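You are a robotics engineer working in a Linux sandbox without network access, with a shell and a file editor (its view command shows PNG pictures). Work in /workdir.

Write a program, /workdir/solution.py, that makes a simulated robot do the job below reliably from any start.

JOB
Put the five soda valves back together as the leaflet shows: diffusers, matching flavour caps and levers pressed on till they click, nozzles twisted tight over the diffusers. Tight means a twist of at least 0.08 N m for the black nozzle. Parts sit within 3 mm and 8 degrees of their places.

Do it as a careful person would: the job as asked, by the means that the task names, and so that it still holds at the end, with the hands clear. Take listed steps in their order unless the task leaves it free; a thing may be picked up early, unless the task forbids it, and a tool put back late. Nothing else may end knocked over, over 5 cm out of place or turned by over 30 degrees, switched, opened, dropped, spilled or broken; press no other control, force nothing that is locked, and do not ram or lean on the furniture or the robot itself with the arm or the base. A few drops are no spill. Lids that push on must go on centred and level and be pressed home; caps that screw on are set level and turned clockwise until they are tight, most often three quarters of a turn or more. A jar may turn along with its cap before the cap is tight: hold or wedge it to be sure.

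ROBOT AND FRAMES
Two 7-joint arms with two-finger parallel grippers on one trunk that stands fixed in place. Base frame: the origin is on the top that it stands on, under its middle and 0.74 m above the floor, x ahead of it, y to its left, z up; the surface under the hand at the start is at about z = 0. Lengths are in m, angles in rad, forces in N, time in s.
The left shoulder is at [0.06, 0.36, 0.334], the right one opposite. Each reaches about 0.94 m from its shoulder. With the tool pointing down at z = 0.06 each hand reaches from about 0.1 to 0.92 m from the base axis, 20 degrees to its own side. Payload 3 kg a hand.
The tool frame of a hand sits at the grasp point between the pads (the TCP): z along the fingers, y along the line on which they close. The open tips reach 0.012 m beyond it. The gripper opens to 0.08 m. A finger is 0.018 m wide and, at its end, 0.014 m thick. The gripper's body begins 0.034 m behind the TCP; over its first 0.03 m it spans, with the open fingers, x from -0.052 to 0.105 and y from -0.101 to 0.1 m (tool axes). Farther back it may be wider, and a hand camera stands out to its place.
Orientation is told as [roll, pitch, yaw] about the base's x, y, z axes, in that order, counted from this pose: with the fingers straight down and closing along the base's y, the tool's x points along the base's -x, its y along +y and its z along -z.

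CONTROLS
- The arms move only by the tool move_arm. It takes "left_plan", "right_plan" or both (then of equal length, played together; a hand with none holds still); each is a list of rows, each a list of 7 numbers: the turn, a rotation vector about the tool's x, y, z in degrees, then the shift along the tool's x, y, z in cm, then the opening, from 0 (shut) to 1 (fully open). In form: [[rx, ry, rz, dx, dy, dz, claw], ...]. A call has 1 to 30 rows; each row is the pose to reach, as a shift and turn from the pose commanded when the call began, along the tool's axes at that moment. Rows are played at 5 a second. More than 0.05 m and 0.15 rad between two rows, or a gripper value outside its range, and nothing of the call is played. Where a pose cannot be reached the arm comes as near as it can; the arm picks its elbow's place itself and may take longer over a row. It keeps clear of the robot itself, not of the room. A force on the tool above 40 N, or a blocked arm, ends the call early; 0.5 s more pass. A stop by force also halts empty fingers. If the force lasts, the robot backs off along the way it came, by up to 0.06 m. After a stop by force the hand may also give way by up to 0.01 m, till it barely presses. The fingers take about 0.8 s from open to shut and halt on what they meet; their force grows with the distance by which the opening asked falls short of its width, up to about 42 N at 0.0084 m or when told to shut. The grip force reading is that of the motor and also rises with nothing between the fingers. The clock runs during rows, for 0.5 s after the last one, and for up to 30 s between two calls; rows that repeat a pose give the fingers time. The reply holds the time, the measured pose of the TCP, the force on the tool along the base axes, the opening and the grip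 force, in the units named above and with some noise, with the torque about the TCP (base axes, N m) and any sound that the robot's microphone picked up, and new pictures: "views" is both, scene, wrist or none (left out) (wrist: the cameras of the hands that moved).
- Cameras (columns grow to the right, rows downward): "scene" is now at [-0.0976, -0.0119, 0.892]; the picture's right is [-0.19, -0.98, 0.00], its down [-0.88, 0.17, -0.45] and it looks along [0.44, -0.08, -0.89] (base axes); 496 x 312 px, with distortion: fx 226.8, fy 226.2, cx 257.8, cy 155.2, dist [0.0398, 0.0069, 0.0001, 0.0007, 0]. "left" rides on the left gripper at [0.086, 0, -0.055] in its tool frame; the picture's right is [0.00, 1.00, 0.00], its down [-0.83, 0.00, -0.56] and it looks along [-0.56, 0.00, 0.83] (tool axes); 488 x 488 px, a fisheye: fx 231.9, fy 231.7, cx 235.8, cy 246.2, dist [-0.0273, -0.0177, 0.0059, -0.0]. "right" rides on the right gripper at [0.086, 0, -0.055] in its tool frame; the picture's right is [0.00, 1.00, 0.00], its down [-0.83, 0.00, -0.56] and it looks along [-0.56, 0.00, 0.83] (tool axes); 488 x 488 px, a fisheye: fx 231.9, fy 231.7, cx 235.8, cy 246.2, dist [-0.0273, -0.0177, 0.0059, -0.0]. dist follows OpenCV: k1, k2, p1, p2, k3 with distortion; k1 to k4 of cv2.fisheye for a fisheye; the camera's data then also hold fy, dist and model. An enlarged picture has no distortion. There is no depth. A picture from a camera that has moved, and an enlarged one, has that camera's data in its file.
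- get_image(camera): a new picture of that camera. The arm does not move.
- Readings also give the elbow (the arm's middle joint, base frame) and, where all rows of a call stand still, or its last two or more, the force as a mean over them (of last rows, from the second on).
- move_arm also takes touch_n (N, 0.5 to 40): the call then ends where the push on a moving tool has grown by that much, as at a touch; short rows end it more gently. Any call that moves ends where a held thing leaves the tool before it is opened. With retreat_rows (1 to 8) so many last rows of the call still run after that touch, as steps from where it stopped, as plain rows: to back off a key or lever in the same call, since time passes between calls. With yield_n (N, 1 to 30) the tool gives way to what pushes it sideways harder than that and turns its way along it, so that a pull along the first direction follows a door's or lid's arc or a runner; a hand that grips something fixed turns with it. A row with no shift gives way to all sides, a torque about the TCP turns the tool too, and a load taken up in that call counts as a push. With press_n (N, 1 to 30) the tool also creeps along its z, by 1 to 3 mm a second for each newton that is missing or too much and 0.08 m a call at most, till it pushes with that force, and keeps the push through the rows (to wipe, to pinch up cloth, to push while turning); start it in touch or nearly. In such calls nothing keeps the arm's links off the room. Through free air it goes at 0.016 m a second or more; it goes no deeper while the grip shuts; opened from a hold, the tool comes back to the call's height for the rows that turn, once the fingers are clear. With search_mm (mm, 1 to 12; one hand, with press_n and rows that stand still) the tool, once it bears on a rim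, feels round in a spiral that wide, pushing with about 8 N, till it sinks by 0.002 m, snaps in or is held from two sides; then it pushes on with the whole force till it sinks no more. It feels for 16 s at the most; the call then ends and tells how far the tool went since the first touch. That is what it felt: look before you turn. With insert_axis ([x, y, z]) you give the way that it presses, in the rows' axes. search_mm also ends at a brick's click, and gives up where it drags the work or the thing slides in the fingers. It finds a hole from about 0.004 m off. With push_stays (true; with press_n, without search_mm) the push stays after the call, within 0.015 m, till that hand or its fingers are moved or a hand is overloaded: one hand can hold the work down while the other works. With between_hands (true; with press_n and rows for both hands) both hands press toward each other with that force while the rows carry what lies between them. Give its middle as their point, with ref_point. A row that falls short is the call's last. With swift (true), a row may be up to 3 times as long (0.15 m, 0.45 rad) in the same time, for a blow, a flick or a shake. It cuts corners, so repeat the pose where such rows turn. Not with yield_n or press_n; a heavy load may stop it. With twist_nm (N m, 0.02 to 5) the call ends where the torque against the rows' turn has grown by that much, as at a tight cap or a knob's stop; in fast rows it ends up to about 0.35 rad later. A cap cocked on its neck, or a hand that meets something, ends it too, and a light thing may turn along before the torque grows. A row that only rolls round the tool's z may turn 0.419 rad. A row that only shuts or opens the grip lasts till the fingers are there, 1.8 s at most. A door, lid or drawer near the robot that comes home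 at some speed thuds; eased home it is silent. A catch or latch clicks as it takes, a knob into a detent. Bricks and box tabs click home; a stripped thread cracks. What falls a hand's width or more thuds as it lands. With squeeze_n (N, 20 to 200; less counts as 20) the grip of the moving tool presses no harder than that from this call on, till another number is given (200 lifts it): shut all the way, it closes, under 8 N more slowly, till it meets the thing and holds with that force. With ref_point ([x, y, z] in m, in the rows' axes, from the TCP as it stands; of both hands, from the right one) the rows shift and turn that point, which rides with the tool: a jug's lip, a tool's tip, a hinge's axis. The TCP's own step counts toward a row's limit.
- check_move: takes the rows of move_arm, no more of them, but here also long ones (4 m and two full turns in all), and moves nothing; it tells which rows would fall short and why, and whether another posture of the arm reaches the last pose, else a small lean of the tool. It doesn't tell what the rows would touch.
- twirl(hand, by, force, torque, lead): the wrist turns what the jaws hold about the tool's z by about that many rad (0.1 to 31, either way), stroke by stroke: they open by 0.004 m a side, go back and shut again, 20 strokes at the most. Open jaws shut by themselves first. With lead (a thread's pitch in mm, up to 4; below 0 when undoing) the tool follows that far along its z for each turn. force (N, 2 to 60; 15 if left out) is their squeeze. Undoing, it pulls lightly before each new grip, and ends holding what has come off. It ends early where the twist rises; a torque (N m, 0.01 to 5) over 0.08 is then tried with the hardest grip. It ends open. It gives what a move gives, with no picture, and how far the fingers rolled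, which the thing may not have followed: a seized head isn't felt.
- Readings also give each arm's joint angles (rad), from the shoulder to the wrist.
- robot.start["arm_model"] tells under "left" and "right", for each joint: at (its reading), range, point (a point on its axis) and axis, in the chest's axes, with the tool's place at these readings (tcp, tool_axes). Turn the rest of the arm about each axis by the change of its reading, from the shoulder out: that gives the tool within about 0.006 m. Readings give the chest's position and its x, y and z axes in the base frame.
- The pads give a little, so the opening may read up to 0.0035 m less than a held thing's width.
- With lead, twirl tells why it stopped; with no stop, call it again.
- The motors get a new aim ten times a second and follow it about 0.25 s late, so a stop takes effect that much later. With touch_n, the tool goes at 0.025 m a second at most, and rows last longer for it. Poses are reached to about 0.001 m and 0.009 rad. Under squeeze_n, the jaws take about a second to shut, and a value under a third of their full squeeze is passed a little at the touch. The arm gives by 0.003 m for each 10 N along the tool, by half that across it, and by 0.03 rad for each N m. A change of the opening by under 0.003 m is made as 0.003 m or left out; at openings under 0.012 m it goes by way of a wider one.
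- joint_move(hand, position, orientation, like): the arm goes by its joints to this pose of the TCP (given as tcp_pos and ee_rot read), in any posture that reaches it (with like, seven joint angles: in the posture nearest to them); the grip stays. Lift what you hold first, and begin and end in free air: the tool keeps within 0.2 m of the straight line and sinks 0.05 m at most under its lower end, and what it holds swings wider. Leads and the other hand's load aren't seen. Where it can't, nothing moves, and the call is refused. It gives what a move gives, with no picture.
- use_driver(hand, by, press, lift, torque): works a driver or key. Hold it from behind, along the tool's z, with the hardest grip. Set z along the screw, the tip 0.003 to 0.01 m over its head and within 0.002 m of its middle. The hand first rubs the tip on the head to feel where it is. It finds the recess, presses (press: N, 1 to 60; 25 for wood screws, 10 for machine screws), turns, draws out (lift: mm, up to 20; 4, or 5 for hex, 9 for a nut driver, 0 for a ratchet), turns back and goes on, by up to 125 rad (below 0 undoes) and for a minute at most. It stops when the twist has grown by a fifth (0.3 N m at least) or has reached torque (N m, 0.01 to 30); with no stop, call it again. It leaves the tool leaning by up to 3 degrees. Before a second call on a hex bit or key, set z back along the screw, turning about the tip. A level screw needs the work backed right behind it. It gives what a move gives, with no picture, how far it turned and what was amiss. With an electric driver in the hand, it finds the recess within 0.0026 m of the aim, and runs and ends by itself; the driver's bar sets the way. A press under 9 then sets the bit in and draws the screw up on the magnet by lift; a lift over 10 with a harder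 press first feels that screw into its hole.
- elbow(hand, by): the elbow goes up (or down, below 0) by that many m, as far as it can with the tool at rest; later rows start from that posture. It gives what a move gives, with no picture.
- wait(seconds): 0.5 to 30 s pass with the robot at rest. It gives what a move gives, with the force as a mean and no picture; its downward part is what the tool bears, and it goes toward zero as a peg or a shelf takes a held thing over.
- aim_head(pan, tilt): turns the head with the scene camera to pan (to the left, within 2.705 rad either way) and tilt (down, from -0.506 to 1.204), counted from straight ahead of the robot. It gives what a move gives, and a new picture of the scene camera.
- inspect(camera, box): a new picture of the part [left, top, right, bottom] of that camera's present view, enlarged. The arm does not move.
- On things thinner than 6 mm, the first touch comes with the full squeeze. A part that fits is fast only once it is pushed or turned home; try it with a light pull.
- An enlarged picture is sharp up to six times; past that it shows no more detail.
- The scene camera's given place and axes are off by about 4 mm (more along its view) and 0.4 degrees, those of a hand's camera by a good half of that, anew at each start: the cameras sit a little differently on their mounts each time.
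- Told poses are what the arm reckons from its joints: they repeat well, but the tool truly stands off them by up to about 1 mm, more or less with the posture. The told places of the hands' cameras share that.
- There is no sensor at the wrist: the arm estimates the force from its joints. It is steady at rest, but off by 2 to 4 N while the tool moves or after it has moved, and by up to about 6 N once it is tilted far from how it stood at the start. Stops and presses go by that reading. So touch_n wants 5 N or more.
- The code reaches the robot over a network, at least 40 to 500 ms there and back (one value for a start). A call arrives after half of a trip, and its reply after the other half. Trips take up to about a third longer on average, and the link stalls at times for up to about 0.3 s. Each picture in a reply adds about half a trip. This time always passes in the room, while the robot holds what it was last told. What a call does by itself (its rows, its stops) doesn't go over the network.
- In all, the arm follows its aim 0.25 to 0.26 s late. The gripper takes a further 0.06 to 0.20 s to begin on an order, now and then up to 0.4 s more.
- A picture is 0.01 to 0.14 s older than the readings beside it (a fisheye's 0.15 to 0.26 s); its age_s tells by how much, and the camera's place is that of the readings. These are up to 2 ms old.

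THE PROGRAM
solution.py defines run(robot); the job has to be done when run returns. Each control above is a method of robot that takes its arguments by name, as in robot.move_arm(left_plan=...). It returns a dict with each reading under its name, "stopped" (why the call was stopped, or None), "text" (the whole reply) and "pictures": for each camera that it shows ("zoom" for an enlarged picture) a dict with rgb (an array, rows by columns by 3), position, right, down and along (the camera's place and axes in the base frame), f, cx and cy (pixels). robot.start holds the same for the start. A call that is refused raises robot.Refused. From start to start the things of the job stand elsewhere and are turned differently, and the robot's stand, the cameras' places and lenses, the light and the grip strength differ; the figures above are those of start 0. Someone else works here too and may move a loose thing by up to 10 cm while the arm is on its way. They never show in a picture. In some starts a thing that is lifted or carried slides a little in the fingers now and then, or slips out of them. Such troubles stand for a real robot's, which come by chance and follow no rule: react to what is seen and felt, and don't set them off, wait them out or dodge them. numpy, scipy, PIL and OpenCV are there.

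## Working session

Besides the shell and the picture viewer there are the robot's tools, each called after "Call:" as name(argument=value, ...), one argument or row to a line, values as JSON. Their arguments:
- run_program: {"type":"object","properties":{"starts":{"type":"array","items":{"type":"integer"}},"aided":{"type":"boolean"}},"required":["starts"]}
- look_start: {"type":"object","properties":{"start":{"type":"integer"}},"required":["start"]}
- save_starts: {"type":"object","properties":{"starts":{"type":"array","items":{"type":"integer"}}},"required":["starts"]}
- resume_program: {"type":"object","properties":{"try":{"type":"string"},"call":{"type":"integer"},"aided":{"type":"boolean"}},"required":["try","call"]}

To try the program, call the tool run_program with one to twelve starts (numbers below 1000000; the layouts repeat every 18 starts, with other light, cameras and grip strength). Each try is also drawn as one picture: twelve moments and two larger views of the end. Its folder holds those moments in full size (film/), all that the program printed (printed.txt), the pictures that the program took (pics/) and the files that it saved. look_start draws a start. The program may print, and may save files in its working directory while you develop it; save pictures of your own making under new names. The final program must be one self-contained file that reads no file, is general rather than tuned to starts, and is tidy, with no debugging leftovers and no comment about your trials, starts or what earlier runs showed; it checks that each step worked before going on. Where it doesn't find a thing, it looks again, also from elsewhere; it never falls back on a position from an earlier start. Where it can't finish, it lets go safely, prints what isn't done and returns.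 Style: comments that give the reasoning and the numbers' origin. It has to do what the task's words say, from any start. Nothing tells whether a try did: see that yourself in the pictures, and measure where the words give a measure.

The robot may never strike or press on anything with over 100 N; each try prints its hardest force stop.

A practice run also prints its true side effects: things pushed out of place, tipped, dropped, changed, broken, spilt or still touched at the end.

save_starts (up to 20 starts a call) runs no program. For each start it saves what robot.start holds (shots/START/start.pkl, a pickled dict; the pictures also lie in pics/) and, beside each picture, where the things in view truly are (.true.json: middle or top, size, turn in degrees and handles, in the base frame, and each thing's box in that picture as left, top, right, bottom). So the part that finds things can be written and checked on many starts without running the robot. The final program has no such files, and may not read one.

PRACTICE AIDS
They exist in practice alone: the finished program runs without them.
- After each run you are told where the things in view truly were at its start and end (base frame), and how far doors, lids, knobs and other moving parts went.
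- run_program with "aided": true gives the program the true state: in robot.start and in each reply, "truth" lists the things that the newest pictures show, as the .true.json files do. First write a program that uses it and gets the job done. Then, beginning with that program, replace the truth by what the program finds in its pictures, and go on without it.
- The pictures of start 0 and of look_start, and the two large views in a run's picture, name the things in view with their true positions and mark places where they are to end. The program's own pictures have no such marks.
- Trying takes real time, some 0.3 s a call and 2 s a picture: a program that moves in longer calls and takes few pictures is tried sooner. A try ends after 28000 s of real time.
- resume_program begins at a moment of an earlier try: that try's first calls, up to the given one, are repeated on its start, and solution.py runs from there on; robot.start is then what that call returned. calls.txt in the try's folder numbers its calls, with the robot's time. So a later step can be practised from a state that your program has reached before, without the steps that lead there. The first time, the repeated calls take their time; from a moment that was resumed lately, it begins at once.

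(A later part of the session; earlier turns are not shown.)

```bash
cd /workdir; ls; wc -l src/*; cat src/a_model.py
```

```text
pics
runs
shots
solution.py
src
start0
tools
  338 src/a_model.py
  396 src/b_vision.py
  246 src/c_arm.py
  263 src/d_plan.py
  376 src/e_job.py
   68 src/z_debug.py
 1687 total
"""Put five soda valves together in the leaflet's order: diffusers, nozzles, caps, levers.

The hand cameras map the table from above and are calibrated on the block's coloured rings.
Each part is measured from close by before it is gripped, again in the fingers just before it
is fitted, and a last time on its seat. Hand, grip and way are chosen against a model of all
that stands around. One arm works at a time while the other waits high above its shoulder.

Lengths are in m and angles in rad, in the base frame unless said otherwise.
"""
import copy
import itertools
from contextlib import suppress
from dataclasses import dataclass, replace
from functools import cache, cached_property

import cv2
import numpy as np
from scipy.optimize import least_squares, linear_sum_assignment
from scipy.spatial.transform import Rotation

UP = np.array([0.0, 0.0, 1.0])


class Setback(Exception):
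    """A step did not work; the job takes a new look and goes on from what it sees."""


class Barred(Setback):
    """The arm cannot go that way, and nothing has been touched."""


# ---------------------------------------------------------------------------------- geometry

def about_z(angle):
    c, s = np.cos(angle), np.sin(angle)
    return np.array([[c, -s, 0], [s, c, 0], [0, 0, 1]])


def about_y(angle):
    c, s = np.cos(angle), np.sin(angle)
    return np.array([[c, 0, s], [0, 1, 0], [-s, 0, c]])


def unit(vectors):
    return vectors / (np.linalg.norm(vectors, axis=-1, keepdims=True) + 1e-12)


def heading(vector):
    return np.arctan2(vector[1], vector[0])


@dataclass(frozen=True, eq=False)
class Frame:
    """A place and three axes (the columns)."""
    origin: np.ndarray
    axes: np.ndarray

    def __matmul__(self, inner):
        return Frame(self.outward(inner.origin), self.axes @ inner.axes)

    def outward(self, points):
        return np.asarray(points) @ self.axes.T + self.origin

    def inward(self, points):
        return (np.asarray(points) - self.origin) @ self.axes

    def inverse(self):
        return Frame(-self.origin @ self.axes, self.axes.T)


def level(x=0.0, y=0.0, z=0.0, yaw=0.0):
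    return Frame(np.array([x, y, z], float), about_z(yaw))


def tilted(angle):
    return Frame(np.zeros(3), about_y(angle))


@dataclass(frozen=True, eq=False)
class Solid:
    """A box about a frame. Rounding its z edges fully makes it a cylinder."""
    frame: Frame
    half: np.ndarray
    margin: float = 0.0         # how far to keep off it, by how well its place is known
    rounding: float = 0.0

    def within(self, frame):
        return replace(self, frame=frame @ self.frame)

    def distance(self, points):
        over = np.abs(self.frame.inward(points)) - self.half
        flat = over[:, :2] + self.rounding
        side = np.hypot(*np.maximum(flat, 0).T) + np.minimum(flat.max(1), 0) - self.rounding
        both = np.stack([side, over[:, 2]])
        return np.hypot(*np.maximum(both, 0)) + np.minimum(both.max(0), 0)

    def box_corners(self, grow=0.0):
        return self.frame.outward(list(itertools.product((-1, 1), repeat=3)) * (self.half + grow))

    @cached_property
    def bounds(self):
        return self.box_corners().min(0), self.box_corners().max(0)

    def corners(self, grow=0.0):
        angles = np.radians(np.arange(15, 360, 30))
        rim = np.c_[np.cos(angles), np.sin(angles)]
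        rim = np.sign(rim) * (self.half[:2] - self.rounding) + rim * (self.rounding + grow)
        return self.frame.outward([[*xy, z] for xy in rim for z in (-self.half[2], self.half[2])])

    def skin(self, spacing):
        ticks = [np.linspace(-1, 1, int(2 * h / spacing) + 2) for h in self.half]
        lattice = np.stack(np.meshgrid(*ticks), -1).reshape(-1, 3)
        return self.frame.outward(lattice[np.abs(lattice).max(1) == 1] * self.half)


def box(xs, ys, zs, margin=0.0):
    spans = np.array([xs, ys, zs], float)
    return Solid(level(*spans.mean(1)), np.ptp(spans, axis=1) / 2, margin)


def cylinder(x, y, radius, zs, margin=0.0):
    half = np.array([radius, radius, (zs[1] - zs[0]) / 2])
    return Solid(level(x, y, np.mean(zs)), half, margin, radius)


# Edges are arrays of points along them, each row with its direction: x, y, z, dx, dy, dz.

ALL_ROUND = np.linspace(0, 2 * np.pi, 40, endpoint=False)


def circle_edge(radius, z, angles=ALL_ROUND):
    c, s = np.cos(angles), np.sin(angles)
    return np.c_[radius * c, radius * s, np.full_like(c, z), -s, c, 0 * c]


def line_edge(start, end, spacing=0.002):
    start, way = np.asarray(start), np.subtract(end, start)
    count = max(2, int(np.linalg.norm(way) / spacing))
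    shares = (np.arange(count) + 0.5) / count
    return np.c_[start + shares[:, None] * way, np.tile(unit(way), (count, 1))]


def turned_edges(profile, eye):
    """The edges that a convex turned shape, given as (z, radius) pairs, shows to the eye."""
    away, bearing = np.hypot(eye[0], eye[1]), heading(eye)
    angles = ALL_ROUND
    edges, facing = [], [np.full(len(angles), eye[2] < profile[0][0])]
    for (z0, r0), (z1, r1) in itertools.pairwise(profile):
        graze = (r0 + (r1 - r0) * (eye[2] - z0) / (z1 - z0)) / away
        facing.append(np.cos(angles - bearing) > graze)
        if abs(graze) < 1:
            for angle in bearing + np.arccos(graze) * np.array([-1, 1]):
                edges.append(line_edge(about_z(angle) @ [r0, 0, z0], about_z(angle) @ [r1, 0, z1]))
    facing.append(np.full(len(angles), eye[2] > profile[-1][0]))
    for k, (z, radius) in enumerate(profile):
        # The rims at the ends are sharp; a bend in between shows only where it is the outline.
        sharp = k in (0, len(profile) - 1)
        shown = facing[k] | facing[k + 1] if sharp else facing[k] ^ facing[k + 1]
        edges.append(circle_edge(radius, z, angles[shown]))
    return np.vstack(edges)


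def box_outline(solid, eye, rounding):
    """The rounded edges of a box between a face that the eye sees and one that it does not."""
    edges, core, own_eye = [], solid.half - rounding, solid.frame.inward(eye)
    for along, first, second in itertools.product(range(3), (-1, 1), (-1, 1)):
        a, b = (along + 1) % 3, (along + 2) % 3
        if (own_eye[a] * first > core[a]) != (own_eye[b] * second > core[b]):
            middle, way = np.zeros(3), np.eye(3)[along] * core
            middle[a], middle[b] = first * core[a], second * core[b]
            out = unit(np.cross(way, own_eye - middle))
            middle += rounding * out * np.sign(out @ middle)
            # Short edges get as many points as long ones: they alone tell a lengthwise shift.
            edges.append(line_edge(*solid.frame.outward([middle - way, middle + way]), core[along] / 6))
    return np.vstack(edges)


def in_sight(points, eye, solids):
    """Which of the points none of the solids hides from the eye."""
    steps = np.arange(0.003, 0.1, 0.003)
    rays = (points[:, None] + unit(eye - points)[:, None] * steps[:, None]).reshape(-1, 3)
    free = np.ones(len(rays), bool)
    for solid in solids:
        free &= solid.distance(rays) > 0
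    return free.reshape(len(points), -1).all(1)


# ------------------------------------------------------------------------ the things of the job
# All sizes were measured in enlarged pictures from the calibrated hand cameras. A part's frame
# lies in the middle of its foot, with z toward its top; a lever's x runs along its paddle.

@dataclass(frozen=True, eq=False)
class Kind:
    name: str
    radius: float
    height: float
    grip: float             # where the TCP holds it, above its foot
    row: float              # its seat's place on the valve, behind the pin
    mouth: float            # the height at which its foot meets the pin, boss, stud or slot
    seat: float             # the height of its foot when it is home
    profile: tuple = ()     # the turned body, as (z, radius)


BLOCK_TOP = 0.050
VALVE_PITCH = 0.068
RING_RADIUS = 0.0168
DIFFUSER = Kind('diffuser', 0.009, 0.022, 0.015, 0.0, 0.067, 0.056, ((0, 0.009), (0.0168, 0.009)))
NOZZLE = Kind('nozzle', 0.017, 0.043, 0.018, 0.0, 0.056, BLOCK_TOP,
              ((0, 0.0166), (0.026, 0.0166), (0.043, 0.0125)))
CAP = Kind('cap', 0.012, 0.017, 0.015, -0.052, 0.059, BLOCK_TOP, ((0, 0.012), (0.016, 0.012)))
LEVER = Kind('lever', 0.014, 0.088, 0.072, 0.052, 0.066, BLOCK_TOP)
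ORDER = (DIFFUSER, NOZZLE, CAP, LEVER)      # the leaflet's
DIFFUSER_NUB = ((0.017, 0.0055), (0.0197, 0.0055), (0.0222, 0.0035))
NOZZLE_BORE = 0.0095
LEVER_BOXES = (box((-0.006, 0.006), (-0.0022, 0.0022), (0, 0.053)),
               box((-0.014, 0.014), (-0.0038, 0.0038), (0.053, 0.088)))
LEVER_ROUNDINGS = (0.0008, 0.0024)
RACK_HALF = (0.05, 0.085)
RACK_TOP = 0.006
RACK_SOCKETS = ((-0.03, 0.06), (-0.03, 0.0), (-0.03, -0.06), (0.03, 0.03), (0.03, -0.03))
LEAFLET_WIDTH, LEAFLET_LENGTH, LEAFLET_LEAN = 0.42, 0.31, np.radians(25)
# Hue (degrees) and strength of the flavours' colours; see misfits().
FLAVOURS = {'red': (0, 1.1), 'orange': (-30, 1.55), 'brown': (-17, 0.2),
            'green': (-138, 0.8), 'blue': (105, 0.9)}
TABLE_TINT = (0.73, 1.0, 1.3)       # the pale blue top against white things, in linear light


@dataclass(frozen=True, eq=False)
class Part:
    kind: Kind
    colour: str
    frame: Frame

    def within(self, frame):
        return replace(self, frame=frame @ self.frame)

    @property
    def name(self):
        return f'{self.colour} {self.kind.name}'

    @property
    def middle(self):
        return self.frame.outward(UP * self.kind.height / 2)

    @property
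    def axis(self):
        return self.frame.axes[:, 2]

    @property
    def bottom(self):
        return self.corners()[:, 2].min()

    @property
    def width(self):
        """Along y, which in the tool's frame is the line on which the fingers close."""
        return np.ptp(self.corners()[:, 1]) if self.kind is LEVER else 2 * self.kind.radius

    def corners(self):
        return np.vstack([solid.corners() for solid in self.solids()])

    def solids(self, margin=0.0):
        kind = self.kind
        shapes = LEVER_BOXES if kind is LEVER else [cylinder(0, 0, kind.radius, (0, kind.height))]
        return [replace(shape, margin=margin).within(self.frame) for shape in shapes]

    def edges(self, eye, screens=()):
        """The edges that it shows to the eye past the screens, in its own frame."""
        own_eye = self.frame.inward(eye)
        if self.kind is LEVER:
            stem, paddle = map(box_outline, LEVER_BOXES, [own_eye] * 2, LEVER_ROUNDINGS)
            edges = np.vstack([stem[in_sight(stem[:, :3], own_eye, LEVER_BOXES[1:])], paddle])
        else:
            edges = turned_edges(self.kind.profile, own_eye)
        if self.kind is DIFFUSER:
            nub = turned_edges(DIFFUSER_NUB, own_eye)[::3]
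            body = cylinder(0, 0, DIFFUSER.radius, (0, DIFFUSER_NUB[0][0]))
            edges = np.vstack([edges, nub[in_sight(nub[:, :3], own_eye, [body])]])
        if self.kind is NOZZLE and own_eye[2] > NOZZLE.height:
            edges = np.vstack([edges, circle_edge(NOZZLE_BORE, NOZZLE.height)])
        return edges[in_sight(self.frame.outward(edges[:, :3]), eye, screens)]


def seat_of(kind, valve):
    """A part's home in the block's frame, which lies on the table under the middle pin."""
    return level(kind.row, (valve - 2) * VALVE_PITCH, kind.seat, np.pi / 2)


def block_solids():
    solids = [box((-0.078, 0.078), (-0.193, 0.193), (0, 0.004), 0.001),
              box((-0.070, 0.070), (-0.168, 0.168), (0, BLOCK_TOP), 0.001)]
    for y in np.arange(-2, 3) * VALVE_PITCH:
        solids += [cylinder(CAP.row, y, 0.006, (BLOCK_TOP, CAP.mouth), 0.001),
                   cylinder(0, y, 0.0122, (BLOCK_TOP, NOZZLE.mouth), 0.001),
                   cylinder(0, y, 0.003, (BLOCK_TOP, DIFFUSER.mouth), 0.003),
                   box((0.046, 0.057), (y - 0.0095, y + 0.0095), (BLOCK_TOP, LEVER.mouth), 0.002)]
    return solids


def rack_solids():
    x, y = np.add(RACK_HALF, 0.003)     # its place is known to about that
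    return [box((-x, x), (-y, y), (0, RACK_TOP), 0.001)] + [
        box((x - 0.007, x + 0.007), (y - 0.011, y + 0.011), (0, 0.026), 0.004)
        for x, y in RACK_SOCKETS]


def leaflet_solids():
    """The sheet and the room for its prop; the frame lies in the middle of the lower edge."""
    ys = (-LEAFLET_WIDTH / 2, LEAFLET_WIDTH / 2)
    sheet = box((0, 0.01), ys, (0, LEAFLET_LENGTH), 0.012)
    return [sheet.within(tilted(LEAFLET_LEAN)),
            box((0.05, 0.17), ys, (0, 0.09), 0.008), box((0.09, 0.16), ys, (0, 0.18), 0.008)]


def robot_solids():
    """The head's post and the arms' feet, with the room that the robot itself keeps round them."""
    solids = [cylinder(0, 0, 0.06, (0, 0.15), 0.005), cylinder(0, 0, 0.04, (0, 0.55), 0.005)]
    for y in (-0.36, 0.36):
        solids += [cylinder(0.06, y, 0.099, (0, 0.14)), cylinder(0.06, y, 0.078, (0, 0.40))]
    return solids


HAND_IN_VIEW = 7        # so many of the hand's solids show in its own camera


def hand_solids(gap):
    """The hand in its tool frame: from the data sheet and from pictures of it from the side."""
    solids = []
    for side in (-1, 1):
        # A finger: the pad, then two steps for the crank that leads outward behind it.
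        for inner, outer, zs in ((0, 0.014, (-0.011, 0.0115)), (0.009, 0.020, (-0.019, -0.011)),
                                 (0.012, 0.026, (-0.035, -0.019))):
            solids.append(box((-0.0095, 0.0095), side * (gap / 2 + np.array([inner, outer])), zs))
    camera = Solid(Frame(np.array([0.092, 0, -0.068]), about_y(-0.6)), np.full(3, 0.0135))
    return solids + [box((-0.022, 0.022), (-0.102, 0.102), (-0.060, -0.0345)),
                     box((-0.032, 0.032), (-0.104, 0.104), (-0.155, -0.060)),
                     box((-0.053, -0.028), (-0.018, 0.018), (-0.087, -0.046)),
                     box((0.030, 0.080), (-0.006, 0.006), (-0.100, -0.072)), camera]
```

```bash
cd /workdir; cat src/b_vision.py
```

```text
# ----------------------------------------------------------------------------------- pictures

class Picture:
    """A picture and its camera. The trim shifts and turns the told camera to where it truly is."""

    def __init__(self, data, trim=np.zeros(6), screens=()):
        self.data, self.trim = data, trim
        self.screens = list(screens)    # the camera's own hand, which hides part of the view
        self.told = Frame(np.array(data['position']),
                          np.c_[data['right'], data['down'], data['along']])
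        self.camera = self.trimmed(trim)
        self.eye = self.camera.origin
        self.size = np.array(data['rgb'].shape[1::-1])

    def trimmed(self, trim):
        return self.told @ Frame(trim[:3], Rotation.from_rotvec(trim[3:]).as_matrix())

    def project(self, points, camera=None):
        """Columns and rows of points. The told centre counts from the picture's corner."""
        x, y, z = np.moveaxis((camera or self.camera).inward(points), -1, 0)
        data, radius = self.data, np.hypot(x, y) + 1e-12
        if data.get('model') == 'fisheye':
            angle = np.minimum(np.arctan2(radius, z), 1.4)
            scale = angle * np.polyval([*data['dist'][::-1], 1], angle ** 2) / radius
        else:
            # Enlarged pictures are plain; the head's wide view only serves to aim them.
            scale = 1 / np.maximum(z, 1e-3)
        return np.stack([data['cx'] + data['f'] * x * scale,
                         data['cy'] + data.get('fy', data['f']) * y * scale], -1) - 0.5

    def shows(self, pixels):
        inside = ((pixels > 1) & (pixels < self.size - 2)).all(-1)
        if self.data.get('model') == 'fisheye':
            off_centre = np.linalg.norm(pixels - [self.data['cx'], self.data['cy']], axis=-1)
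            inside &= off_centre < 0.48 * self.size[0]
        return inside

    def pixel_at(self, point):
        """The length that one pixel spans at a point."""
        return np.linalg.norm(point - self.eye) / self.data['f']

    def scaled(self, factor):
        data = {**self.data, **{name: self.data[name] * factor for name in ('f', 'cx', 'cy')}}
        data['rgb'] = cv2.resize(np.asarray(data['rgb'], np.float32), None, fx=factor, fy=factor,
                                 interpolation=cv2.INTER_AREA if factor < 1 else cv2.INTER_LINEAR)
        return Picture(data, self.trim, self.screens)

    @cached_property
    def rgb(self):
        return cv2.GaussianBlur(np.asarray(self.data['rgb'], np.float32), (0, 0), 0.7)

    @cached_property
    def tones(self):
        """The root evens out the contrast of edges in the light and in the shade."""
        return np.sqrt(self.rgb + 4)


def enlarged(robot, camera, wide, points):
    """The data of a new, enlarged picture of the points. The box's corners become its corners."""
    rays = wide.camera.inward(points)
    rays /= np.maximum(rays[:, 2:], 0.01)
    corners = wide.project(wide.camera.outward([rays.min(0), rays.max(0)]))
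    frame = np.clip(corners + 0.5, 0, wide.size).round(1)
    try:
        return robot.inspect(camera=camera, box=frame.ravel().tolist())['pictures']['zoom']
    except robot.Refused as refusal:
        raise Setback(f'out of the view of the {camera} camera: {refusal}') from refusal


def sample(image, pixels):
    flat = pixels.reshape(len(pixels), -1, 2).astype(np.float32)
    values = cv2.remap(image, flat, None, cv2.INTER_LINEAR, borderMode=cv2.BORDER_REPLICATE)
    return values.reshape(pixels.shape[:-1] + image.shape[2:])


# ------------------------------------------------------------------- finding things by colour

CELL = 0.002


def grid(xs, ys):
    return np.stack(np.meshgrid(np.arange(*xs, CELL), np.arange(*ys, CELL), indexing='ij'), -1)


def top_view(picture, cells, z, screens=(), grow=0.003):
    """The picture laid on the cells of a level plane, and which of them it really shows."""
    pixels = picture.project(np.dstack([cells, np.full(cells.shape[:2], z)]))
    seen, eye = picture.shows(pixels).astype(np.uint8), picture.eye
    for solid in [*screens, *picture.screens]:
        rays = solid.corners(grow) - eye
        shadow = eye[:2] + rays[:, :2] * (eye[2] - z) / np.maximum(-rays[:, 2:], 0.003)
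        outline = ((shadow - cells[0, 0]) / CELL)[:, ::-1].round().astype(np.int32)
        cv2.fillConvexPoly(seen, cv2.convexHull(outline), 0)
    return sample(picture.rgb, pixels), seen > 0


def table_colour(rgb, seen):
    """Colours are judged against the table's, which frees them of a camera's cast and exposure.
    Of all that fills much of a view, the table is the bluest."""
    rgb = rgb[seen] + 1
    blueness = rgb[:, 2] / (rgb[:, 0] + 6)
    return np.median(rgb[blueness >= np.median(blueness)], axis=0) if len(rgb) else np.ones(3)


def misfits(ratios):
    """How unlike each flavour colours are, given against the table; 1 is the usual scatter.
    Glare adds the same light to all channels, so their differences in linear light are used."""
    red, green, blue = np.moveaxis(ratios ** 2.2 * TABLE_TINT, -1, 0)
    tint = red - green + 1j * (blue - green) + 1e-9
    apart = [np.log(tint / strength / np.exp(1j * np.radians(hue))) for hue, strength in FLAVOURS.values()]
    return np.hypot(np.real(apart) / 0.55, np.imag(apart) / 0.26)


def colours(rgb, seen, local=False):
    """Masks of the colours of the job; if local, against the table nearby, shadows and all."""
    table = table_colour(rgb, seen)
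    if local:
        table = cv2.medianBlur(np.where(seen[..., None], rgb, table).astype(np.uint8), 41) + 1.0
    # The offset keeps the grain in dark places from counting as colour.
    red, green, blue = np.moveaxis(np.log((rgb + 6) / (table + 6)), -1, 0)
    warmth, light = red - blue, np.max([red, green, blue], axis=0)
    grey = -np.log(TABLE_TINT) / 2.2
    purity = np.hypot(red - green - grey[0], blue - green - grey[2])
    misfit = misfits(rgb / table)
    masks = {name: own <= np.minimum(misfit.min(0), 1.8) for name, own in zip(FLAVOURS, misfit)}
    masks['brown'] &= green < -0.05     # white things have a tinge of it too, but are lighter
    masks['vivid'] = (purity > 0.4) | ((purity > 0.17) & (warmth > 0.4))
    masks['white'] = (warmth > 0.1) & (purity < 0.17) & (light > (0.1 if local else -0.2))
    masks['black'] = (light < -0.65) & (purity < 0.35) & ~masks['brown']
    masks['table'] = (np.abs(warmth) < 0.13) & (light > -0.9)
    return {name: mask & seen for name, mask in masks.items()}


def colour_shares(pictures, cells, z):
    """For each colour and cell: the share of the pictures that show this colour there."""
    views = [top_view(picture, cells, z) for picture in pictures]
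    masks = [colours(*view) for view in views]
    count = np.maximum(sum(seen for _, seen in views), 1)
    return {name: (sum(m[name] for m in masks) / count).astype(np.float32) for name in masks[0]}


def locate(pictures, cells, pattern):
    """The level frame in which a pattern fits best, and how well (up to 1).

    The pattern lists (colour, weight, z, xs, ys): points where the colour must or must not be.
    The things of the work place face the robot, so turns of up to 30 degrees are tried."""
    shares = {z: colour_shares(pictures, cells, z) for z in {entry[2] for entry in pattern}}
    pad, (rows, columns) = 160, cells.shape[:2]
    layers = [np.pad(cv2.GaussianBlur(shares[z][colour], (0, 0), 1.5), pad)
              for colour, _, z, _, _ in pattern]
    best = (-np.inf, None)
    for yaw in np.radians(np.arange(-30, 31, 1.5)):
        total = np.zeros((rows, columns), np.float32)
        for layer, (_, weight, _, xs, ys) in zip(layers, pattern):
            points = np.array(list(itertools.product(xs, ys))) @ about_z(yaw)[:2, :2].T
            for i, j in (points / CELL).round().astype(int) + pad:
                total += layer[i:i + rows, j:j + columns] * (weight / len(points))
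        if total.max() > best[0]:
            best = (total.max(), level(*cells.reshape(-1, 2)[total.argmax()], 0, yaw))
    return best[1], best[0]


VALVE_YS = np.arange(-2, 3) * VALVE_PITCH
BLOCK_PATTERN = (
    ('vivid', 0.6, BLOCK_TOP, CAP.row + np.array([-0.009, 0.009]), [*VALVE_YS - 0.009, *VALVE_YS + 0.009]),
    ('vivid', -0.3, BLOCK_TOP, [CAP.row], [*VALVE_YS - 0.022, *VALVE_YS + 0.022]),
    ('vivid', -0.3, BLOCK_TOP, [CAP.row + 0.022], VALVE_YS),
    ('white', 0.4, BLOCK_TOP, [-0.005, 0.005], VALVE_YS))
RACK_PATTERN = (
    ('white', 0.5, RACK_TOP, [-0.046, 0.046], np.linspace(-0.08, 0.08, 7)),
    ('white', 0.5, RACK_TOP, np.linspace(-0.045, 0.045, 5), [-0.081, 0, 0.081]),
    ('white', -0.5, RACK_TOP, [-0.054, 0.054], np.linspace(-0.08, 0.08, 7)),
    ('white', -0.5, RACK_TOP, np.linspace(-0.045, 0.045, 5), [-0.089, 0.089]))
LEAFLET_PATTERN = (
    ('white', 0.4, 0.0, [0.005], np.linspace(-0.205, 0.205, 11)),
    ('white', -0.4, 0.0, [-0.005], np.linspace(-0.205, 0.205, 11)),
    ('white', 0.3, 0.04, [0.04 * np.tan(LEAFLET_LEAN)], [-0.205, 0.205]),
    ('white', -0.3, 0.04, [0.04 * np.tan(LEAFLET_LEAN)], [-0.215, 0.215]),
    ('white', 0.3, 0.12, [0.12 * np.tan(LEAFLET_LEAN)], np.linspace(-0.2, 0.2, 11)))


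def table_bounds(pictures, cells):
    """The lowest and the highest x and y of the table top."""
    table = (colour_shares(pictures, cells, 0.0)['table'] > 0.45).astype(np.uint8)
    table = cv2.morphologyEx(table, cv2.MORPH_OPEN, np.ones((15, 15), np.uint8))
    if not table.any():
        raise Setback('the table is not in view')
    return cells[table > 0].min(0), cells[table > 0].max(0)


def ring_flavours(pictures, cells, block):
    """The flavour of each valve, by the ring round its stud. Each flavour occurs once."""
    costs = np.zeros((len(VALVE_YS), len(FLAVOURS)))
    for picture in pictures:
        rgb, seen = top_view(picture, cells, BLOCK_TOP)
        ratios = rgb / table_colour(rgb, seen)
        for valve, y in enumerate(VALVE_YS):
            away = np.linalg.norm(cells - block.outward([CAP.row, y, 0])[:2], axis=-1)
            costs[valve] += np.minimum(misfits(ratios[seen & (away > 0.008) & (away < 0.015)]), 6).sum(1)
    return [list(FLAVOURS)[k] for k in linear_sum_assignment(costs)[1]]


def find_levers(pictures, rack):
    """The levers that stand in the rack: where a paddle would be, the pictures are black."""
    cells = grid(*zip(rack.origin[:2] - 0.2, rack.origin[:2] + 0.2))
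    black = colour_shares(pictures, cells, RACK_TOP + LEVER.grip)['black']
    levers = [Part(LEVER, 'black', rack @ level(*xy, RACK_TOP, np.pi / 2)) for xy in RACK_SOCKETS]
    return [lever for lever in levers
            if black[np.linalg.norm(cells - lever.middle[:2], axis=-1) < 0.008].mean() > 0.25]


def find_parts(pictures, cells, screens, floor=0.0):
    """Loose parts, the surest first: patches of a part's colour that are just about its size."""
    wanted = [(DIFFUSER, 'white'), (NOZZLE, 'black')] + [(CAP, name) for name in FLAVOURS]
    # Laid on a plane through the parts' bodies, the patches of all views overlap at the parts.
    views = [top_view(picture, cells, floor + 0.015, screens) for picture in pictures]
    masks = [colours(*view, local=True) for view in views]
    seen = sum(view[1] for view in views).astype(np.float32)
    away = np.hypot(*np.mgrid[-25:26, -25:26]) * CELL
    scores = []
    for kind, colour in wanted:
        votes = sum(mask[colour] for mask in masks).astype(np.float32)
        inner, outer = away < 0.8 * kind.radius, np.abs(away - 2.2 * kind.radius) < 0.004
        inside, outside = (
            cv2.filter2D(votes, -1, area / area.sum())
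            / np.maximum(cv2.filter2D(seen, -1, area / area.sum()), 0.8) for area in (inner, outer))
        scores.append(cv2.GaussianBlur(inside - 1.5 * outside, (0, 0), 1.0))
    scores, parts = np.array(scores), []
    points = np.c_[cells.reshape(-1, 2), np.full(seen.size, floor + 0.015)]
    for solid in screens:
        scores[:, solid.distance(points).reshape(seen.shape) < 0.004] = 0
    while scores.max() > 0.42 and len(parts) < 40:
        which, i, j = np.unravel_index(scores.argmax(), scores.shape)
        parts.append(Part(*wanted[which], level(*cells[i, j], floor)))
        scores[:, np.linalg.norm(cells - cells[i, j], axis=-1) < parts[-1].kind.radius + 0.012] = 0
    return parts


# -------------------------------------------------------------------- measuring things by edges

def edge_pixels(picture, frame, edges, camera=None):
    """Where the points of the edges fall in the picture, and the directions across them."""
    pixels = picture.project(frame.outward(edges[:, :3]), camera)
    along = picture.project(frame.outward(edges[:, :3] + 1e-4 * edges[:, 3:]), camera) - pixels
    return pixels, unit(along[:, ::-1] * [1, -1])


def contrast(tones, pixels, across):
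    """How clearly the colour steps across these places, from 0 to 1."""
    step = np.linalg.norm(sample(tones, pixels + across) - sample(tones, pixels - across), axis=-1)
    return step ** 2 / (step ** 2 + 0.6 ** 2)     # grain alone makes steps of about 0.2


def nearest_edges(picture, pixels, across, reach):
    """The clearest step within reach (pixels) of each place, and a weight for it."""
    shifts = np.linspace(-reach, reach, 41)
    line = pixels[:, None] + shifts[:, None] * across[:, None]
    step = np.linalg.norm(sample(picture.tones, line + across[:, None])
                          - sample(picture.tones, line - across[:, None]), axis=-1)
    peak = np.zeros(step.shape, bool)
    peak[:, 1:-1] = (step[:, 1:-1] >= step[:, :-2]) & (step[:, 1:-1] > step[:, 2:])
    clear = peak * step ** 2 / (step ** 2 + 0.6 ** 2)
    chosen = np.arange(len(line)), (clear * (1 - 0.4 * (shifts / reach) ** 2)).argmax(1)
    return line[chosen], clear[chosen]


def fit_edges(pictures, predict, start, spread, reaches):
    """Parameters that bring predicted edges onto those seen; each is about 0 give or take its
    spread. predict(parameters) gives edge_pixels for every picture. Also tells which share of
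    the edges is really there."""
    values = np.array(start, float)
    for reach in reaches:
        found = [(across, *nearest_edges(picture, pixels, across, reach))
                 for picture, (pixels, across) in zip(pictures, predict(values))]

        def misses(trial):
            return np.concatenate([((pixels - seen) * across).sum(1)
                                   for (pixels, _), (across, seen, _) in zip(predict(trial), found)])

        weights = np.concatenate([clear for _, _, clear in found])
        for _ in range(2):
            # Steps that belong to something else lie far off and lose their say.
            say = np.sqrt(weights / (1 + (3 * misses(values) / reach) ** 2)) * 3 / reach
            values = least_squares(lambda trial: np.r_[say * misses(trial), trial / spread],
                                   values, x_scale=spread, max_nfev=4).x
    return values, np.mean(np.minimum(3 * weights, 1) / (1 + (2 * misses(values) / reach) ** 4))


def ring_edges():
    ring = circle_edge(RING_RADIUS, BLOCK_TOP + 0.0003)
    return np.vstack([ring + [CAP.row, y, 0, 0, 0, 0] for y in VALVE_YS])


def visible_rings(picture, block, screens):
    edges = ring_edges()
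    points = block.outward(edges[:, :3])
    return edges[in_sight(points, picture.eye, [*screens, *picture.screens])
                 & picture.shows(picture.project(points))]


def calibrate(pictures, block, screens):
    """A hand camera's trim and the block's frame, from views of the rings from several sides:
    an error of the mount turns with the hand, while the rings stay."""
    rings = [visible_rings(picture, block, screens) for picture in pictures]

    def predict(values):
        return [edge_pixels(picture, block @ level(*values[6:]), edges, picture.trimmed(values[:6]))
                for picture, edges in zip(pictures, rings)]

    # The data sheet puts the mount within about 2 mm and 0.004 rad.
    spread = np.array([0.002, 0.002, 0.004] + [0.004] * 3 + [0.005, 0.005, 0.001, 0.03])
    values, support = fit_edges(pictures, predict, np.zeros(10), spread, (12, 8, 5, 3, 2))
    return values[:6], block @ level(*values[6:]), support


def fit_block(picture, block, screens):
    """The block as the arm reckons it in this very posture, which may differ by about 1 mm."""
    edges = visible_rings(picture, block, screens)
    if len(edges) < 20:
        return block
    values, support = fit_edges(
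        [picture], lambda values: [edge_pixels(picture, block @ level(*values), edges)],
        np.zeros(3), np.array([0.0005, 0.0005, 0.0003]), (4, 2.5, 2))
    return block @ level(*values) if support > 0.5 else block


def fit_part(picture, part, frame_for, ranges, spread, screens=()):
    """Measure a part. frame_for(parameters) places it; each parameter is tried over its range.
    Gives the part and the share of its edges that the picture bears out."""
    # At 0.25 mm a pixel most of the grain is gone, and all pictures are judged alike.
    picture = picture.scaled(picture.pixel_at(part.middle) / 0.00025)
    screens = [solid for solid in (*screens, *picture.screens)
               if solid.distance(np.linspace(part.middle, picture.eye, 20)).min() < 0.06]

    def edges_for(values):
        return replace(part, frame=frame_for(values)).edges(picture.eye, screens)

    trials = np.array(list(itertools.product(*ranges)), float)
    edges = edges_for(trials.mean(0))
    if len(edges) < 20:
        return part, 0.0
    # The ranges' steps move an edge by up to about 1 mm, so edges are widened to that.
    tones = cv2.GaussianBlur(picture.tones, (0, 0), 1.8)
    pixels, across = map(np.array, zip(*(edge_pixels(picture, frame_for(t), edges) for t in trials)))
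    along = across[..., ::-1] * [1, -1]
    scores = (contrast(tones, pixels, 2 * across) - contrast(tones, pixels, 2 * along)).mean(1)
    results = [(part, 0.0)]
    while scores.max() > -1 and len(results) < 6:
        start = scores.argmax()
        scores[np.abs(pixels - pixels[start]).mean((1, 2)) < 4] = -1
        shown = max(edges_for(trials[start]), edges[::2], key=len)
        values, support = fit_edges(
            [picture], lambda values: [edge_pixels(picture, frame_for(values), shown)],
            trials[start], np.array(spread), (7, 4, 2.5))
        results.append((replace(part, frame=frame_for(values)), support))
    return max(results, key=lambda result: result[1])


def span(limit, step):
    return np.arange(-limit, limit + step / 2, step)


def fit_standing(picture, part, reach, screens):
    """A part that may have shifted on what it stands on."""
    return fit_part(picture, part, lambda v: level(*v) @ part.frame,
                    [span(reach, 0.0012)] * 2, [0.02] * 2, screens)


def fit_seated(picture, part, screens):
    """A part that may stand too high on its seat, or beside it."""
    aside = unit(np.cross(picture.eye - part.middle, UP))
    return fit_part(picture, part, lambda v: level(*v[0] * aside + v[1] * UP) @ part.frame,
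                    [span(0.0036, 0.0012), span(0.0084, 0.0012) + 0.006], [0.02] * 2, screens)


def fit_held(picture, part, tool):
    """A part that may have slid down between the pads."""
    across, nearby = tool.axes[:, 1], span(0.0012, 0.0012)
    ways = np.array([-part.axis, np.cross(across, part.axis), across])

    def attempt(slides):
        seen, support = fit_part(picture, part, lambda v: level(*v @ ways) @ part.frame,
                                 [slides, nearby, 0.7 * nearby], [0.001 + max(slides), 0.001, 0.001])
        return support, ways @ (seen.middle - part.middle)

    # From here, a slide under 0.0025 cannot be told from a small error in the part's distance.
    # That distance was seen better while the part stood, so it is kept.
    support, shift = attempt(nearby)
    results = [(support + 0.05, shift * [0, 0, 1])]
    for middle in (0.006, 0.014, 0.022):
        support, shift = attempt(middle + span(0.0036, 0.0012))
        if shift[0] > 0.0025:
            results.append((support, shift * [1, 0, 1]))
    support, shift = max(results, key=lambda result: result[0])
    return part.within(level(*shift @ ways)), support
```

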